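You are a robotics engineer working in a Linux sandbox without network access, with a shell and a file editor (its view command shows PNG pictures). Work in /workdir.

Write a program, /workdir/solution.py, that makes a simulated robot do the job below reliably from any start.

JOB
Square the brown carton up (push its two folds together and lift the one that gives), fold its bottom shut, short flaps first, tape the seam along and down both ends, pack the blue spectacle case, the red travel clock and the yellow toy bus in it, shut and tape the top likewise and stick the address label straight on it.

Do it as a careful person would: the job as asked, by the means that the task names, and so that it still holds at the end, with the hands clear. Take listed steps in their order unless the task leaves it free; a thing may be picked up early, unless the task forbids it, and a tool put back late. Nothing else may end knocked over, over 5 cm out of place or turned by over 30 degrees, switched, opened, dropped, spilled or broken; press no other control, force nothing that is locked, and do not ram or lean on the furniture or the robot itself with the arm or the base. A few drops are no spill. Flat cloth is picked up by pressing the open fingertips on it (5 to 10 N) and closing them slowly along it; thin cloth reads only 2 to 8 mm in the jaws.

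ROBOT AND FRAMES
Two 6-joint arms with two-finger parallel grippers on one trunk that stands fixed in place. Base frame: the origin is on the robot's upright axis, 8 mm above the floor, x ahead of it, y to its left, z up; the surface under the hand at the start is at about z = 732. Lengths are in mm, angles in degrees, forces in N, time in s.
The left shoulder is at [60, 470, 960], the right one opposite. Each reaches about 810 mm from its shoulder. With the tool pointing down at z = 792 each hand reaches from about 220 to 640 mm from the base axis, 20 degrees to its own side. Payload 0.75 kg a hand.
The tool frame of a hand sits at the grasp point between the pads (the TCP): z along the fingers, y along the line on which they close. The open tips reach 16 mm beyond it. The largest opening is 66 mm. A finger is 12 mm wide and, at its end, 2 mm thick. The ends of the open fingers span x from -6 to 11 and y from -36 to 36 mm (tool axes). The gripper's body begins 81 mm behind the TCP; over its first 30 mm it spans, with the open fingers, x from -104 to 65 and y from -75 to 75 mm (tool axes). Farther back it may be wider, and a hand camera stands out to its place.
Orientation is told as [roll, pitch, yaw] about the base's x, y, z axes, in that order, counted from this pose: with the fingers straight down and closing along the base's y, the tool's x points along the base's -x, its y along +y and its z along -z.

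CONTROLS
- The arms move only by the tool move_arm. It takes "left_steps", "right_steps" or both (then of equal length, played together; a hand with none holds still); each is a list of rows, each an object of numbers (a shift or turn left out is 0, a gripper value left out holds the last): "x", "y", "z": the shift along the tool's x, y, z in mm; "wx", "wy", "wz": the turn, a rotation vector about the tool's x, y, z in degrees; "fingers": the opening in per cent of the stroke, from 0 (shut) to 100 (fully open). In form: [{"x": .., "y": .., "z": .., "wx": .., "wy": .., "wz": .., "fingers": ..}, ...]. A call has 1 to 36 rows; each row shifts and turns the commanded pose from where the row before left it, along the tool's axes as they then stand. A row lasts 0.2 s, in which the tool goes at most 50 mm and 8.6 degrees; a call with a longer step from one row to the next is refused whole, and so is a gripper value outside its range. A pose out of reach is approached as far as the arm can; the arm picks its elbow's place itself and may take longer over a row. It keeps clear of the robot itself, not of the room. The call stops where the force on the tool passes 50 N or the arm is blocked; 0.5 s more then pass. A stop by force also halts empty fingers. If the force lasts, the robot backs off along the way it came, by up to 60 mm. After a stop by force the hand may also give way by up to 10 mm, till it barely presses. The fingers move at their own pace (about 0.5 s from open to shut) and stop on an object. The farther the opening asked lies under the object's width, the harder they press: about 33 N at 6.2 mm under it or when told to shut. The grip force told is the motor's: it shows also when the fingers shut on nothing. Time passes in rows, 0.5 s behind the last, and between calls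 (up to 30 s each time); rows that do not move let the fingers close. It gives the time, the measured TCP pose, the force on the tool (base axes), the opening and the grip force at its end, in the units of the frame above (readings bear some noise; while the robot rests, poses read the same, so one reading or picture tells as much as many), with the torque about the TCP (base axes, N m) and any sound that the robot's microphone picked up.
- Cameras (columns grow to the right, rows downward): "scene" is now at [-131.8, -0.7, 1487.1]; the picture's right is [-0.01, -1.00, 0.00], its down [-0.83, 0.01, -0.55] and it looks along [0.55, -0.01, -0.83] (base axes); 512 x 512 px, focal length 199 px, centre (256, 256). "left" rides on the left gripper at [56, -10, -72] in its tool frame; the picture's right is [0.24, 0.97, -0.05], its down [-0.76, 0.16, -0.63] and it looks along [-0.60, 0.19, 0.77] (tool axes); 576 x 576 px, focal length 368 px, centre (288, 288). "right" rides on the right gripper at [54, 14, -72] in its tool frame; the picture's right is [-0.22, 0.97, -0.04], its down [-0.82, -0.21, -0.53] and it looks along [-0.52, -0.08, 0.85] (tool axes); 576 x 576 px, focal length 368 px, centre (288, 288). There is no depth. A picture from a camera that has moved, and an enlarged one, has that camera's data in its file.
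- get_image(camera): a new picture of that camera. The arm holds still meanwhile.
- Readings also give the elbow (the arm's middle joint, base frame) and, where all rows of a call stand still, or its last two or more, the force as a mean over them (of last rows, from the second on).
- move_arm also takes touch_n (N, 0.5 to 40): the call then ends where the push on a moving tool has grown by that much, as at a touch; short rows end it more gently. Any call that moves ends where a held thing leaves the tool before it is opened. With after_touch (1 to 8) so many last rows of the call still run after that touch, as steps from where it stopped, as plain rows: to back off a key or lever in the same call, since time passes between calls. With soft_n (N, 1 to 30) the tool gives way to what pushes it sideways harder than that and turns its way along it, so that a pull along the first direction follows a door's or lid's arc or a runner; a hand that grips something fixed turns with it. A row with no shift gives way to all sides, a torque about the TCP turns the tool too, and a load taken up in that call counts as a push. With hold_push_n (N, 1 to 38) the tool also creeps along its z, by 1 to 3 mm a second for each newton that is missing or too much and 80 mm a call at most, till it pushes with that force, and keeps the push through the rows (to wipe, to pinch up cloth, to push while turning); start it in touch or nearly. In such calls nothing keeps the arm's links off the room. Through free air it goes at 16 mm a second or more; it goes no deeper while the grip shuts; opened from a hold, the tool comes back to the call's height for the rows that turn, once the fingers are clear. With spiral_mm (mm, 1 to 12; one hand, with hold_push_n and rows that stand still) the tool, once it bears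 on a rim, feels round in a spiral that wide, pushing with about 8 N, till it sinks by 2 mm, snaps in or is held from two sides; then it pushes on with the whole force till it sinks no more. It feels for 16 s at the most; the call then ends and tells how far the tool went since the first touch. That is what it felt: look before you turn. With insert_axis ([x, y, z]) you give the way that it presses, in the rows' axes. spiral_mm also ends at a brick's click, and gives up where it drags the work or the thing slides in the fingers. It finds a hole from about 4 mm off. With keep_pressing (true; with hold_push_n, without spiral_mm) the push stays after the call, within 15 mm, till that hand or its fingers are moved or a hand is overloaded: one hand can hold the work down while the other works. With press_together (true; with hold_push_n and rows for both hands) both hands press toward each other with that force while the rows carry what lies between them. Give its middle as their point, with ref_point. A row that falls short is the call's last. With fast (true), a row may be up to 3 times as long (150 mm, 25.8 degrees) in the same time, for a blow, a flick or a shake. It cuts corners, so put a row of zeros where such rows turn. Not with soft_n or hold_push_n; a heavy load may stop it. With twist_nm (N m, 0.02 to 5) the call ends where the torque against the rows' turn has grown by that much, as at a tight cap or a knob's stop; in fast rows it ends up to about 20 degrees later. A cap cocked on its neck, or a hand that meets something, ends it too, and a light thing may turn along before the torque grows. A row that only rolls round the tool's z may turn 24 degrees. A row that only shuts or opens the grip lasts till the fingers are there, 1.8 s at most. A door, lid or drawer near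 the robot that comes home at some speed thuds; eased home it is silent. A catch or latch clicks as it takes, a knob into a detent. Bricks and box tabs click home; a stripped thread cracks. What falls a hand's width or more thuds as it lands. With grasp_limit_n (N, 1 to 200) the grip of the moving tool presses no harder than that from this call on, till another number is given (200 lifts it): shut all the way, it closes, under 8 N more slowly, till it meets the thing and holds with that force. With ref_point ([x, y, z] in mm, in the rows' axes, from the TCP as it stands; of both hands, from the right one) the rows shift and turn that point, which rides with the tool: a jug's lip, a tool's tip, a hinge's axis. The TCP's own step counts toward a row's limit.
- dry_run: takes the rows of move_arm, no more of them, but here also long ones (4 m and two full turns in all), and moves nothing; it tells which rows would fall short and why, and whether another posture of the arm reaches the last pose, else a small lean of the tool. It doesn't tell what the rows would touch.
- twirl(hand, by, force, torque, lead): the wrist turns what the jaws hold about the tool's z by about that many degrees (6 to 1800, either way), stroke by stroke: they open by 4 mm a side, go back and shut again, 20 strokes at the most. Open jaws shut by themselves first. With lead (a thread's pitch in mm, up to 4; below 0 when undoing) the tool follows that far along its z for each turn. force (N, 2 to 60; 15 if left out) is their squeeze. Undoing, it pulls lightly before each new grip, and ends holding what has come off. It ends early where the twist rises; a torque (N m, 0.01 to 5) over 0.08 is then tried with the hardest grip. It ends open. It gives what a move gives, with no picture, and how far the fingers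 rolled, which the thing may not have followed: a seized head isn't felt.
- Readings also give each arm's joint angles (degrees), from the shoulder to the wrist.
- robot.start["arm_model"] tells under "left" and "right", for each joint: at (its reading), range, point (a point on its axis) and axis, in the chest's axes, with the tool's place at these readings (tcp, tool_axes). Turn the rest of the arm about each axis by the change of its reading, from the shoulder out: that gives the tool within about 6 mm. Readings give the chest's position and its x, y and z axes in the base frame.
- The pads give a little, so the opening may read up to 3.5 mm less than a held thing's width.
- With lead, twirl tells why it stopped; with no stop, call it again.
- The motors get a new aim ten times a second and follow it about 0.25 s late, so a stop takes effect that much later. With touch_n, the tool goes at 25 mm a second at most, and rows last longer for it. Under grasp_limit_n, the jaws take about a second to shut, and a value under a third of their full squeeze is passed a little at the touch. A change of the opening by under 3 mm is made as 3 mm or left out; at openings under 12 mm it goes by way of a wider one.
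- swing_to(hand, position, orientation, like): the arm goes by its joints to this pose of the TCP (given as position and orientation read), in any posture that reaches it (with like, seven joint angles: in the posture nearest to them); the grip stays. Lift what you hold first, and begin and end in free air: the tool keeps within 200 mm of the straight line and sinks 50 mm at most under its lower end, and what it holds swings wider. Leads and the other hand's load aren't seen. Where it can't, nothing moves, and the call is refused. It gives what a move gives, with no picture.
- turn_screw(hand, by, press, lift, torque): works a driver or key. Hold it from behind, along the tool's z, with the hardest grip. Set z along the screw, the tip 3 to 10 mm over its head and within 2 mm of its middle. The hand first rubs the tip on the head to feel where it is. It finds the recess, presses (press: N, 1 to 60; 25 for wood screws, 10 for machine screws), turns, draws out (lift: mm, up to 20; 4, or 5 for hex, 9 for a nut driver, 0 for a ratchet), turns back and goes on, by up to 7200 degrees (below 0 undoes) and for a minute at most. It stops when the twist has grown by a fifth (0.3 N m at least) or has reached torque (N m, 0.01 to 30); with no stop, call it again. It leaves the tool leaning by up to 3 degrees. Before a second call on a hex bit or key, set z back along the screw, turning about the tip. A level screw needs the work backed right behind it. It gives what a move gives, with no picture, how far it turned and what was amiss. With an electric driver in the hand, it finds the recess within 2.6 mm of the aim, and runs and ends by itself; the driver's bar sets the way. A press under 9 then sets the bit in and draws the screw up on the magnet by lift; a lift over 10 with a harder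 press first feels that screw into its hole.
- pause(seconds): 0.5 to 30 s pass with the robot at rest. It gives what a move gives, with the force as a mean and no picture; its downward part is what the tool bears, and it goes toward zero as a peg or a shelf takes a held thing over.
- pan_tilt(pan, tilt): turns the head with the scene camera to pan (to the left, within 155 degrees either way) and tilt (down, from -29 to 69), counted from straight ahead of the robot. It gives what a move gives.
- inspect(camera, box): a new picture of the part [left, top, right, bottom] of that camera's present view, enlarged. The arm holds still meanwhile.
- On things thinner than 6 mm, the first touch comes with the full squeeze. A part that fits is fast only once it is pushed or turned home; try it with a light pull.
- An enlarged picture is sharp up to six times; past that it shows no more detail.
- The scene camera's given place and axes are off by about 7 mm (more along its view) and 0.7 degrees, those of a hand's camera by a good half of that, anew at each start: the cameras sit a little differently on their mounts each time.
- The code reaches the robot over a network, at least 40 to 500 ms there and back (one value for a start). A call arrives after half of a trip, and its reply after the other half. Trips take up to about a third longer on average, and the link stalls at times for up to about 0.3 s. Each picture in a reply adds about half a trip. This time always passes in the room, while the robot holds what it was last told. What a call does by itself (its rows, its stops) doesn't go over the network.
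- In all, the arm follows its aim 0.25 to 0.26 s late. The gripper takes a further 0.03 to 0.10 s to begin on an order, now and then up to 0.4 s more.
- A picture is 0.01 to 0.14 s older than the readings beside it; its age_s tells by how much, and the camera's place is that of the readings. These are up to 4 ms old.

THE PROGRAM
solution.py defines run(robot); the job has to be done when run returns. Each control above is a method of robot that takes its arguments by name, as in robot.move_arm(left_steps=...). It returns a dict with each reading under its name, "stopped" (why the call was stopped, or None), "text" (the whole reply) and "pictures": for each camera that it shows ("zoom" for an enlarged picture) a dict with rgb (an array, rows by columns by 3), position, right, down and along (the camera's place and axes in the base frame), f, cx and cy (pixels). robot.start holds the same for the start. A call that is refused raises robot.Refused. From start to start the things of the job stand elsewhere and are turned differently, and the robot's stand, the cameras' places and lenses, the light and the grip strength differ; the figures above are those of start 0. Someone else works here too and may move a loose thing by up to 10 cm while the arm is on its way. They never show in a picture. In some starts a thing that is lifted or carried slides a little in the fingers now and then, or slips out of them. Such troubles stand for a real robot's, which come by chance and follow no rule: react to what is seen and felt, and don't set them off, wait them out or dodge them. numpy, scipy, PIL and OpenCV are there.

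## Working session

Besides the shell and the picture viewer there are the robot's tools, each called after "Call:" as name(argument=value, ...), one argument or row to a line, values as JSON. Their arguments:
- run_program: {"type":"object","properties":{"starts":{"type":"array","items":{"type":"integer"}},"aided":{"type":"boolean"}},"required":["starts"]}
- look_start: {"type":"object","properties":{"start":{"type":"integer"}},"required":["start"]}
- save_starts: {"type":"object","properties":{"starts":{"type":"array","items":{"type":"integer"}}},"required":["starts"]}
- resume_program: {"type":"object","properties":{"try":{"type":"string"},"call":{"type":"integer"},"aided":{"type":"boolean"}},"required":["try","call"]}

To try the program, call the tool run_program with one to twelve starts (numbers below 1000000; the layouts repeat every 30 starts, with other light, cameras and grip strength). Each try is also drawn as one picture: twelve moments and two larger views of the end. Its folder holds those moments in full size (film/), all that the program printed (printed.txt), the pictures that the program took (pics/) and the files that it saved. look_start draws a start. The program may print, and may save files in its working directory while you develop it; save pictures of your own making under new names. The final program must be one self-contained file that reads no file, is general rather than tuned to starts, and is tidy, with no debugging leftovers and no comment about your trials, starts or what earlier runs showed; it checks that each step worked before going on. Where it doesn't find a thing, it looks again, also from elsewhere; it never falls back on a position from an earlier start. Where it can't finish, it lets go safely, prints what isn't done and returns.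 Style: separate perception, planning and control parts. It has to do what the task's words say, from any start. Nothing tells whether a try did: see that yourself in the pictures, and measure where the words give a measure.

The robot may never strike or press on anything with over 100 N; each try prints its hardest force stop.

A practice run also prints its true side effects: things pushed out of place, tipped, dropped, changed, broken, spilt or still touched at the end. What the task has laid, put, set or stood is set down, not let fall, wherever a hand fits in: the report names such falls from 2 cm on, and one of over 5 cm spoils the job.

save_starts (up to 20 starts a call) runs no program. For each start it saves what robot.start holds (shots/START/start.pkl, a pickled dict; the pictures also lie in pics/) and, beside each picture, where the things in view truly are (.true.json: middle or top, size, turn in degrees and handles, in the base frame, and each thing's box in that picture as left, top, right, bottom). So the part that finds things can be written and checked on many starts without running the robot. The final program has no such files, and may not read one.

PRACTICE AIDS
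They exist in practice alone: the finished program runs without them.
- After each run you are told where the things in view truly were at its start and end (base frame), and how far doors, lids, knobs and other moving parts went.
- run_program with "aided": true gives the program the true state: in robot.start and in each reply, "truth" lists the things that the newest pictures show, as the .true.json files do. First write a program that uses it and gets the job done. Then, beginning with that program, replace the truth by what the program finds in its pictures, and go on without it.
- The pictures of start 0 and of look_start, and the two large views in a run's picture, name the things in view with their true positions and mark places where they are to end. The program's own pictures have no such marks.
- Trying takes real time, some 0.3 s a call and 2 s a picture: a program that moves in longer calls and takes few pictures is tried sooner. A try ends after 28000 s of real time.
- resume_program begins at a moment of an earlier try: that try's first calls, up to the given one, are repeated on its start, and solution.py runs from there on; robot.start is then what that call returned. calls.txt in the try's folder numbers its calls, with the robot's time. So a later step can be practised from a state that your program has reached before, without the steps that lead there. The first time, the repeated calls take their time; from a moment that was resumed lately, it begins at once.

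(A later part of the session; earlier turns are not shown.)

```bash
cd /workdir; wc -l src/*.py; ls dev | head -100; ls runs | tail -8
```

```text
   159 src/a_geom.py
   177 src/b_robot.py
   178 src/c_picture.py
   175 src/d_match.py
   149 src/e_things.py
   137 src/f_carton.py
   192 src/g_scene.py
   134 src/h_plan.py
   221 src/i_plan_steps.py
   280 src/j_plan_flaps.py
   111 src/k_plan_pack.py
   173 src/m_control.py
   272 src/n_hands.py
   128 src/p_job.py
   132 src/q_job.py
   244 src/r_job.py
    13 src/y_main.py
    90 src/z_dev.py
  2965 total
base.py
calfit.py
calfit2.py
caltest.py
cp.py
db.pkl
design.py
e1.py
e10.py
e11.py
e12.py
e13.py
e14.py
e15.py
e16.py
e17.py
e18.py
e19.py
e2.py
e20.py
e21.py
e22.py
e23.py
e24.py
e3.py
e30.py
e31.py
e4.py
e5.py
e6.py
e7.py
e8.py
e9.py
fake.py
fing.py
fitshow.py
flaptest.py
gunfit.py
ident.py
ident2.py
ident3.py
ident4.py
kin0.py
l.sh
layouts.py
lib.py
lib0.py
m1.py
m2.py
maps.py
mkdb.py
mont.py
plot.py
s.sh
sim.py
stubs.py
sub.py
surv.py
t1.py
t2.py
t3.py
t_survey.py
upd.py
w.sh
wall.py
why.py
x1.py
x2.py
x3.py
x4.py
x5.py
x6.py
xlib.py
071_start22
071_start3
071_start6
072_start3
073_start3
074_start3
075_start3
076_start3
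```

```bash
cd /workdir; cat src/r_job.py; cat src/y_main.py
```

```text
class Taping(Folding):
    """Taping the seam with the gun in the right hand, while the left holds the carton."""

    gun_home = None     # where the gun lay when it was taken
    gun_seats = ()      # the tool's pose in the gun's frame: as last seen, and as it was at first

    def take_gun(self, grasp):
        gun = self.scene.things[GUN]
        self.straddle('right', GUN, gun.pose @ grasp, 54)
        self.grasp('right', GUN, gun_load(grasp), 26)
        self.gun_home, self.gun_seats = self.gun_home or gun, [grasp, grasp]
        self.shift({'right': 100 * UP}, step=20)
        self.check_hold('right')

    def lay_gun(self, place):
        """Put the gun down; False if the hand cannot get there."""
        grasp = best_of(self.gun_seats, lambda grasp: 3 * gun_slack(self.scene, place, grasp)).option
        if grasp:
            self.travel('right', (place @ grasp).shifted(50 * UP))
            self.set_down('right', place @ grasp, 11)
            self.release('right', 54)
            self.scene.things[GUN] = self.scene.things[GUN]._replace(pose=place)
            self.withdraw('right', 70)
        return bool(grasp)

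    def move_gun(self, place):
        grasp = place and plan_gun_move(self.scene, place).option
        if not grasp:
            raise Trouble('the tape gun is out of reach')
        self.take_gun(grasp)
        self.lay_gun(place)

    @persistent
    def wield_gun(self):
        """Hold the gun upright beside the carton and see how it sits in the jaws."""
        arm = self.arms['right']
        if 'right' not in self.held:
            self.find(GUN)
            grasp = plan_gun_grasp(self.scene).option
            if not grasp:
                self.move_gun(plan_gun_rest(self.scene).option)
                raise Mishap('the tape gun had to be laid ready')
            self.take_gun(grasp)
        grasp = self.gun_seats[0]
        self.travel('right', BESIDE_RIGHT_END.goal(self.scene.carton, grasp).pose)
        gun = self.from_elsewhere(lambda: self.scene.look_at_gun(arm.pose @ grasp.inverse()))
        if not gun:
            raise Trouble('the tape gun is not to be seen in the hand')
        self.gun_seats[0] = grasp = gun.inverse() @ arm.pose
        arm.load = gun_load(grasp)
        if taping_slack(self.scene.carton, self.scene.boxes(), grasp) <= 0:
            self.put_gun_down()
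            raise Mishap('the tape gun has turned in the jaws')

    def put_gun_down(self):
        if 'right' in self.held and not self.lay_gun(self.gun_home.pose):
            rest = plan_gun_rest(self.scene).option
            if not (rest and self.lay_gun(rest)):
                raise Trouble('there is no place for the tape gun')

    @persistent
    def put_gun_back(self):
        self.put_gun_down()
        gun, home = self.find(GUN), self.gun_home
        if norm(gun.middle - home.middle) > 20 or gun.pose.gap(home.pose)[1] > 10:
            self.move_gun(home.pose)
            raise Mishap('the tape gun was not at its place')
        self.gun_home = None

    def hold_down(self, planner):
        """Press on the long flaps with the left hand till they lie flat."""
        above, down = planner(self.scene.carton, self.scene.boxes()).option
        self.travel('left', above.pose, above.width)
        for more in (0, 6, 12):
            self.rig.move(step=8, rest=1, left=down._replace(push=down.push - more * UP))
            if abs(self.arms['left'].shortfall[2]) < 6:
                return
        raise Mishap('the long flaps do not lie flat')

    def roll_along(self, stretches):
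        """Press the roller along each stretch; go over it again, and harder, if no tape is heard to come off."""
        carton, grasp = self.scene.carton, self.gun_seats[0]
        for stretch in stretches:
            for effort, tracks in ((1.0, stretch), (1.3, stretch[-2:])):
                self.rig.heard.clear()
                rolled = self.rig.move(step=6, turn=3, right=[track.goal(carton, grasp, effort) for track in tracks])
                self.check_hold('right')
                if not rolled or norm(self.arms['right'].shortfall) > 22:
                    raise Mishap('the roller has left its way')
                if 'rip' in self.rig.heard:
                    break

    def cut_tape(self):
        for track in CUTS:
            if 'snap' not in self.rig.heard[-1:]:
                self.rig.move(step=8, turn=2, right=track.goal(self.scene.carton, self.gun_seats[0], 0.7))

    @persistent
    def tape_seam(self):
        if least(functools.partial(closing_slacks, self.scene, boxes=self.scene.boxes()))(self.scene.carton) <= 0:
            self.put_gun_down()
        carton = self.settle(closing_slacks)
        self.wield_gun()
        self.travel('left', *plan_seam_hold(carton, self.scene.boxes()).option[0][:2])
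        self.check_unmoved(self.find_carton(carton, ['left'], shear=0).base, carton.base)
        self.scene.carton, grasp = carton, self.gun_seats[0]
        self.hold_down(plan_seam_hold)
        self.rig.move(step=12, right=[UP_AND_OVER[0][0].goal(carton, grasp, off=off) for off in (25, 5)])
        self.roll_along(UP_AND_OVER)
        self.scene.carton = carton = carton._replace(flaps=np.full(4, 90.0))
        self.shift({'left': 30 * UP}, step=10)
        self.hold_down(plan_side_hold)
        self.roll_along(ON_AND_DOWN)
        self.cut_tape()
        self.rig.move(step=10, right=[track.goal(carton, grasp) for track in AWAY])
        self.shift({'left': 30 * UP}, step=10)
        self.park('left')
        self.wield_gun()
        self.put_gun_back()
        self.check_tape()

    def check_tape(self):
        plan = plan_end_view(self.look_over(self.scene.carton), self.scene.boxes())
        if not self.scene.seam_is_taped():
            raise Mishap('the tape has gaps')
        if plan:
            self.travel('right', plan.option, WIDEST)
            if not self.scene.right_end_is_taped(self.rig.hand_view('right')):
                raise Mishap('the tape does not reach down the right end')


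class Packing(Taping):
    """Putting the items in."""

    @persistent
    def pack_item(self, kind):
        scene = self.scene
        if self.scene.is_packed(kind):
            scene.taken.add(kind)
            return
        self.settle(filling_slacks)
        plan = plan_packing(scene, self.find(kind))
        if not plan:
            self.put_aside(kind)
            raise Mishap(f'the {kind.name} had to be laid ready')
        thing, lean = plan.option
        grasp = item_grasp(thing, lean)
        self.pick_up(thing, grasp)
        for _ in range(3):
            planned = scene.carton
            if packing_slack(planned, scene.fixtures(), thing, lean) <= 0:
                self.put_down(thing, thing.pose, grasp)
                raise Mishap('the carton has been moved out of reach')
            high, entering, low, tool = packing_way(planned, thing, lean)
            self.travel('left', high)
            if self.find_carton(planned, shear=0).base.gap(planned.base)[0] < 10 and not self.stood_back:
                break
        self.rig.move(step=12, left=[entering, low])
        self.check_hold('left')
        self.set_down('left', tool, 16)
        self.release('left', min(self.arms['left'].width + 11, WIDEST))
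        self.rig.move(step=10, left=[tool @ upright(0, 0, -35, 0), entering, high])
        self.look_over(planned)
        if not scene.is_packed(kind):
            raise Mishap(f'the {kind.name} is not in the carton')
        scene.taken.add(kind)

    def pack(self):
        for kind in ITEMS:
            self.pack_item(kind)


class Labelling(Packing):
    """Sticking the label on: the left hand lays it down, the right one presses it."""

    @persistent
    def take_label(self):
        self.look_over(self.scene.carton)
        self.find(LABEL)
        grip = plan_label(self.scene, self.settle(labelling_slacks), self.scene.boxes()).option
        near, before, *onto, peeled, lifted = grip.taking(self.scene)
        self.travel('left', near, 30)
        if self.scene.is_gone(LABEL):
            raise Mishap('the label is not where it was')
        self.rig.move(step=6, left=[before, *onto])
        self.rig.grip(left=0)
        self.rig.move(step=6, left=[peeled, lifted])
        return grip

    def bring_label(self, grip):
        """Carry the label to above its place on the carton; gives that place."""
        for _ in range(3):
            carton, boxes = self.scene.carton, self.scene.boxes()
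            if min(laying_slack(carton, boxes, grip), plan_smoothing(carton, boxes).slack) <= 0:
                raise Trouble('the carton has been moved out of reach')
            self.arms['left'].load = HELD_LABEL
            self.travel('left', grip.laying(carton.rim @ LABEL_PLACE)[0])
            self.arms['left'].load = NO_LOAD
            if self.find_carton(carton, ['right'], shear=0).base.gap(carton.base)[0] < 10:
                break
        return self.scene.carton.rim @ LABEL_PLACE

    @persistent
    def lay_label(self):
        """Lay the label on the carton, anew if it lies askew; gives the poses by which the hand lets go of it."""
        grip = self.take_label()
        aim = place = self.bring_label(grip)
        for tries_left in (2, 1, 0):
            self.rig.move(step=5, left=grip.laying(aim))
            seen = self.from_elsewhere(lambda: self.scene.look_at_label(place))
            if seen and (abs(seen.yaw - place.yaw) < 3 or not tries_left):
                return grip.leaving(aim)
            self.rig.move(step=5, left=grip.laying(aim)[::-1])
            if not seen:
                raise Mishap('the label has not come along')
            aim = place @ seen.inverse() @ aim

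    def dab(self, spots, width, stay=False):
        """Press both right fingertips on the label at some spots along it."""
        carton = self.scene.carton
        axes = plan_smoothing(carton, self.scene.boxes()).option
        if axes is None:
            raise Trouble('the label is out of the right hand\'s reach')
        goals = [Goal(tip_pose((carton.rim @ LABEL_PLACE).at((x, 0, height)), axes), width, -force * UP)
                 for x in spots for height, force in ((9, 0), (0, 0), (0, 10), (0, 10), (0, 10), (0, 0), (9, 0))]
        if norm(self.arms['right'].tip - goals[0].pose.p) > 60:
            self.travel('right', goals[0].pose.shifted(40 * UP), width)
        self.rig.move(step=8, right=goals[:-2] if stay else goals)

    def stick_label(self):
        leaving = self.lay_label()
        self.dab((40, 14, -8), 44, stay=True)
        self.rig.grip(left=9)
        self.rig.move(step=4, left=leaving)
        self.shift({'right': 9 * UP}, step=8)
        self.dab(steps(48, 16), 54)
        self.dab(-steps(48, 16), 18)
        self.withdraw('right', 60)
        place = self.look_over(self.scene.carton).rim @ LABEL_PLACE
        seen = self.from_elsewhere(lambda: self.scene.look_at_label(place))
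        if not seen or abs(seen.yaw - place.yaw) > 5:
            raise Trouble('the label does not lie straight on the carton')


class Job(Labelling):
    """The steps of the job in their order."""

    def shut_bottom(self):
        self.fold_short_flaps()
        self.fold_long_flaps()

    shut_top = shut_bottom

    tape_top = tape_bottom = Taping.tape_seam

    STEPS = [(name, '') for name in 'get_ready square_up stand_up shut_bottom tape_bottom turn_over spread_flaps pack '
                                    'shut_top tape_top stick_label'.split()]
```

```bash
cd /workdir; cat src/j_plan_flaps.py
```

```text
# ======================================================================================
# Planning: folding, taping and carrying
# ======================================================================================

SHORT_FLAPS = {'left': LEFT, 'right': RIGHT}
LONG_FLAPS = {'left': BACK, 'right': FRONT}
PINCH_DEPTH = 27.0
SPREAD = -38.0      # where the long flaps rest for packing


def inward(frame, side):
    """The heading from a hand's end of the carton to its middle."""
    return frame.yaw + 90 - 90 * SIDES[side]


class Flap:
    """One free flap of the standing carton, to be bent inward (sense 1) or outward (-1) by a fingertip."""

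    def __init__(self, carton, k, sense):
        self.hinge, self.rest, self.sense = carton._replace(corner=90).hinge(k), carton.flaps[k], sense
        self.length, self.radius = (LENGTH, 46.0) if k in (FRONT, BACK) else (WIDTH, 37.0)

    def spot(self, angle, off=0.0):
        """Where the fingertip touches the flap at some angle, or stands off it."""
        return self.hinge.at(rot_x(-angle) @ (0, -BOARD / 2 - self.sense * (BOARD + off), self.radius))

    def push(self, angle):
        """The force that holds it there. The crease is elastic at first and then yields."""
        moment = np.clip(0.049 * self.sense * (angle - self.rest), 0, max(0.31 + 0.018 * self.sense * angle, 0))
        return self.hinge.R @ rot_x(-angle) @ EY * self.sense * moment * self.length / self.radius

    def stroke(self, angles):
        """Spots and pushes that come down beside the flap and bend it through some angles.

        A flap that leans against the stroke is first carried upright by its edge."""
        leaning = max(-self.sense * self.rest, 0)
        out, low = 25 + FLAP * sin(leaning), FLAP * cos(leaning) - 26
        way = [((out, 70 if self.sense > 0 and leaning < 10 else 100), NO_PUSH), ((out, low), NO_PUSH),
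               ((out - 12, low + 2), NO_PUSH), ((14, self.radius), self.push(0))]
        return ([(self.hinge.at((0, -self.sense * beside, height)), push) for (beside, height), push in way]
                + [(self.spot(angle), self.push(angle)) for angle in angles])


def over_short_flap(carton, side):
    """Tool axes with the jaws closing along the seam."""
    return [tool_axes(inward(carton.base, side), lean, SIDES[side] * roll)
            for lean, roll in around((14, 20, 8, 26), (-90, 90))]


def over_long_flap(carton, side, leans, cants):
    """Tool axes that lean in from a hand's end of the carton, and a little from its side."""
    return [carton.base.R @ rot_x(-SIDES[side] * cant) @ tool_axes(90 - 90 * SIDES[side], lean)
            for lean, cant in around(leans, cants)]


def plan_short_flaps(carton, boxes):
    """Each hand folds its short flap in with one finger, and ends astride of flap and wall."""
    def ways(side):
        flap = Flap(carton, SHORT_FLAPS[side], 1)
        for axes in over_short_flap(carton, side):
            closing = axes[:, 1] * np.sign(axes[:, 1] @ flap.hinge.R[:, 1])
            spots = flap.stroke((25, 50, 70, 90)) + [
                (flap.hinge.at((0, inside, height)), -down * UP) for inside, height, down in
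                ((37, -PINCH_DEPTH, 6), (34, -PINCH_DEPTH, 6), (42, 0, 0), (42, 80, 0))]
            yield [Goal(tip_pose(spot - closing * width / 2 - 6 * axes[:, 0], axes), width, push)
                   for (spot, push), width in zip(spots, [0] * 6 + [30] + [WIDEST] * 5)]

    return choose_ways(ways, boxes)


def plan_long_flaps(carton, boxes):
    """The hands push the long flaps down from opposite sides, so that the carton stays where it is."""
    def ways(side):
        flap = Flap(carton, LONG_FLAPS[side], 1)
        back = [(flap.spot(55, 6), NO_PUSH), (flap.spot(65, 70), NO_PUSH)]
        for axes in over_long_flap(carton, side, (35, 40, 28), (12, 22)):
            yield [Goal(tip_pose(spot, axes), 0, push) for spot, push in flap.stroke((20, 45, 70, 92)) + back]

    return choose_ways(ways, boxes, 0)


def plan_spreading(carton, boxes):
    """The hands bend the long flaps outward, to make room for a hand between them."""
    def ways(side):
        flap = Flap(carton, LONG_FLAPS[side], -1)
        back = [(flap.spot(SPREAD + 8), NO_PUSH), (flap.hinge.at((0, 0, 100)), NO_PUSH)]
        for axes in over_long_flap(carton, side, (28, 32, 22), (8, 14)):
            yield [Goal(tip_pose(spot, axes), 0, push) for spot, push in flap.stroke((-25, -50, -72)) + back]

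    return choose_ways(ways, boxes, 0)


def pressing(spot, axes, width, push, height=60):
    return [Goal(tip_pose(spot + height * UP, axes), width), Goal(tip_pose(spot, axes), width, push)]


def plan_seam_hold(carton, boxes):
    """The left hand presses both long flaps down, with a finger on either side of the seam."""
    spot, push = carton.rim.at((-45, 0, BOARD)), carton.base.R @ (1, 0, -15)
    return Room('left', boxes).choose(pressing(spot, tool_axes(carton.base.yaw, lean), WIDEST, push, 85)
                                      for lean in (34, 40, 28))


def plan_side_hold(carton, boxes):
    """The left hand steadies the carton from beside the seam, clear of the gun."""
    spot, push = carton.rim.at((-20, 50, BOARD)), carton.base.R @ (-2, -1.5, -18)
    return Room('left', boxes, 0).choose(pressing(spot, tool_axes(carton.base.yaw - turn, lean, -90), 0, push, 30)
                                         for turn, lean in around((60, 75), (42, 50)))


GUN_WEIGHT, CARTON_WEIGHT, ITEM_WEIGHT = 4.7, 1.0, 0.8
GUN_LEANS = (38, 35)     # of the fingers on the handle, for the wrist to follow the whole seam


def gun_grasp(lean=GUN_LEANS[0]):
    """The tool in the gun's frame."""
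    return Pose(GUN_GRIP, tool_axes(0, lean, 180))


def gun_load(grasp):
    boxes = Thing(GUN, upright(0, 0, 0, 0), np.ones(3), 0).boxes()
    return Load.held_by(grasp, boxes, GUN_WEIGHT, ROLLER)


class Track(namedtuple('Track', 'x z normal pitch')):
    """A point of the tape's way in the carton's rim frame, the tilt of the surface there, and that of the gun."""

    FORCES = {90: 7.0, 0: 11.0, -90: 9.0}

    def goal(self, carton, grasp, effort=0.0, off=0.0):
        """The right hand's goal for the roller to press on that point, or to stand off it."""
        normal = rot_y(self.normal) @ UP
        axes = rot_y(self.pitch) @ np.column_stack([-UP, EX, -EY])
        gun = Pose(vec(self.x, 0, self.z) + (ROLLER_RADIUS + off) * normal - axes @ ROLLER, axes)
        return Goal(carton.rim @ gun @ grasp, None, carton.rim.R @ (-effort * self.FORCES[self.normal] * normal))


BESIDE_RIGHT_END = Track(END + 40, 10, 90, 6)
# The tape's way, in stretches that are each long enough for the tape to be heard coming off the roll.
UP_AND_OVER = [[Track(END, -56, 90, 6), Track(END, -39, 90, 6)], [Track(END, -39, 90, 6), Track(END, -8, 90, 6)],
               [Track(END, 6, 90, 6), Track(END - 22, BOARD, 0, 2), Track(60, BOARD, 0, 1)],
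               [Track(60, BOARD, 0, 1), Track(15, BOARD, 0, 0)]]
ON_AND_DOWN = [[Track(15, BOARD, 0, 0), Track(-35, BOARD, 0, -14)], [Track(-35, BOARD, 0, -14), Track(-85, BOARD, 0, -30)],
               [Track(-END - 20, BOARD, 0, -44), Track(-END, -14, -90, -52), Track(-END, -33, -90, -52)],
               [Track(-END, -33, -90, -52), Track(-END, -58, -90, -52)]]
CUTS = [Track(-END, -58, -90, pitch) for pitch in (-34, -26)]      # tilted back, the gun sets its blade on the tape
AWAY = [Track(-END - 16, -54, -90, -36), Track(-END - 20, 15, -90, -34), Track(-END - 10, 70, -90, -20)]


def taping_slack(carton, boxes, grasp):
    tracks = [UP_AND_OVER[0][0], *[stretch[-1] for stretch in UP_AND_OVER + ON_AND_DOWN], CUTS[-1], *AWAY]
    way = [tracks[0].goal(carton, grasp, off=25)] + [track.goal(carton, grasp) for track in tracks]
    return Room('right', boxes, 26, gun_load(grasp)).slack(way)


def plan_end_view(carton, boxes):
    """A pose from which the right hand's camera sees the end wall that the head's camera cannot."""
    return Room('right', boxes).choose(tip_pose(carton.rim.at((END + off, 0, 25)), tool_axes(carton.base.yaw + 180, lean))
                                       for off, lean in around((70, 45), (25, 35)))


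def gun_slack(scene, place, grasp):
    """How well the right hand can pick the gun up from a place, or put it down there."""
    room = Room('right', scene.boxes(but=[GUN]) + [scene.carton.box, scene.top()], 54)
    return 1.5 * room.slack([(place @ grasp).shifted(up * UP) for up in (0, 100)])


def gun_grasps(leans):
    """Grasps on the handle. Where the wrist needs it, they are a little askew."""
    return (Pose(GUN_GRIP, rot_z(turn) @ rot_x(cant) @ gun_grasp(lean).R)
            for lean, turn, cant in around(leans, either_way(12, 4), either_way(8, 8)))


def plan_gun_move(scene, place):
    """A grasp with which the gun can be laid elsewhere."""
    places = scene.things[GUN].pose, place
    return best_of(gun_grasps((20, 10, 0, 30, -10)), least(lambda grasp: (gun_slack(scene, at, grasp) for at in places)))


def plan_gun_grasp(scene):
    """A grasp with which the gun can be picked up and led along the seam."""
    def slacks(grasp):
        yield gun_slack(scene, scene.things[GUN].pose, grasp)
        yield 2 * taping_slack(scene.carton, scene.boxes(but=[GUN]), grasp)

    return best_of(gun_grasps(GUN_LEANS), least(slacks))


def plan_gun_rest(scene):
    """A free place from which the gun can be picked up for taping."""
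    blocks = Blocks(scene.boxes(but=[GUN]) + [scene.carton.box])

    def slacks(place):
        points = np.vstack([edge_points(box.corners()) for box in scene.things[GUN]._replace(pose=place).boxes()])
        yield scene.edge_distance(points).min() / 30
        yield blocks.gaps(points).min() / 25 - 0.6
        yield gun_slack(scene, place, gun_grasp())

    return best_of((upright(400 + x, y - 560, scene.table, 40 + yaw) @ upright(-GUN_GRIP[0], 0, 0, 0) for x, y, yaw in
                    around(either_way(120, 30), either_way(150, 30), either_way(120, 20))), least(slacks))


def standing_slack(scene, carton):
    """How well the carton stands on the table. At need, one corner may jut out a little."""
    return scene.edge_distance(carton.base.at(grid((-END, END), (-SIDE, SIDE), (0,)))).min() / 50 + 0.7


def closing_slacks(scene, carton, boxes):
    """What has to hold for the carton to be shut and taped where it stands."""
    yield standing_slack(scene, carton)
    yield Blocks(boxes).gaps(carton.outline()).min() / 25
    yield taping_slack(carton, boxes, gun_grasp())
    for plan in (plan_seam_hold, plan_side_hold, plan_short_flaps, plan_long_flaps):
        yield plan(carton, boxes).slack


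SQUEEZE = 9.0


class Squeeze(namedtuple('Squeeze', 'frame roll lean')):
    """The carton held by its end walls: the open left fingers roll it, the shut right ones are its pivot.

    The frame is level and midway between the hands. The roll counts from where the left hand's bracket is on top.
    Either way up, that hand leans from above. Its fingers slide apart on the wall, which brings both to bear."""

    def goal(self, side, force=0.0, off=0.0, spread=True):
        sign, lean = SIDES[side], 90 - (90 - self.lean) * cos(self.roll)
        axes = rot_x(self.roll) @ tool_axes(0, lean) if side == 'left' else tool_axes(138, 67, 55)
        spot = self.frame.at((-sign * (END + 5 * norm(axes[1:, 2]) + off), 0, 0))
        push = force * (sign * self.frame.R[:, 0] + 0.07 * UP)
        return Goal(tip_pose(spot, self.frame.R @ axes), (WIDEST - self.roll / 5) * (spread and side == 'left'), push)

    def raised(self, height):
        return self._replace(frame=self.frame.shifted(height * UP))

    def toward(self, other):
        """Holds in between, up to another one."""
        distance, angle = self.frame.gap(other.frame)
        shares = np.linspace(0, 1, int(max(distance / 60, angle / 12, abs(other.roll - self.roll) / 12)) + 2)[1:]
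        return [Squeeze(self.frame.toward(other.frame, share), *((1 - share) * vec(*self[1:]) + share * vec(*other[1:])))
                for share in shares]


def plan_squeeze(carton, boxes, roll):
    """How the hands take hold of the standing carton, or let go of it."""
    def slacks(hold):
        for side in SIDES:
            yield Room(side, boxes).slack([hold.goal(side), hold.goal(side, off=18)])

    frame = carton.tube @ upright(0, 0, 12 if carton.under else -12, carton.corner - 90)
    return best_of((Squeeze(frame, roll, lean) for lean in (46, 42, 55, 70)), least(slacks))


def plan_carrying(carton, site, boxes):
    """The holds through which the hands take the carton to a site, and turn it over if it is to stand on its other end."""
    over = carton.under != site.under
    first, last = plan_squeeze(carton, boxes, 180 * over).option, plan_squeeze(site, boxes, 0).option
    if not (first and last):
        return Choice(None, 0.0)
    rooms, points = {side: Room(side, boxes) for side in SIDES}, last.frame.local(site.outline())

    def way(x, y, height, yaw):
        level = site.base.p[2] + height
        middle = [Squeeze(upright(x, y, level, yaw), roll, 90) for roll in (180, 0) if over]
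        keys = [first, first.raised(level - first.frame.p[2]), *middle, last.raised(level - last.frame.p[2]), last.raised(20)]
        return [first] + [hold for a, b in zip(keys, keys[1:]) for hold in a.toward(b)] + [last]

    def slacks(holds):
        for side, room in rooms.items():
            yield room.slack([hold.goal(side) for hold in holds])
        for hold in holds[1:-1]:
            yield rooms['left'].blocks.gaps(hold.frame.at(points @ rot_x(hold.roll).T)).min() / 20

    if over:
        options = around((370, 330), (-110, -60, -160), (215, 250), (-24, -15))
    else:
        options = [(0, 0, height, 0) for height in (first.frame.p[2] + 20 - site.base.p[2], 130, 190)]
    return best_of((way(*values) for values in options), least(slacks))
```

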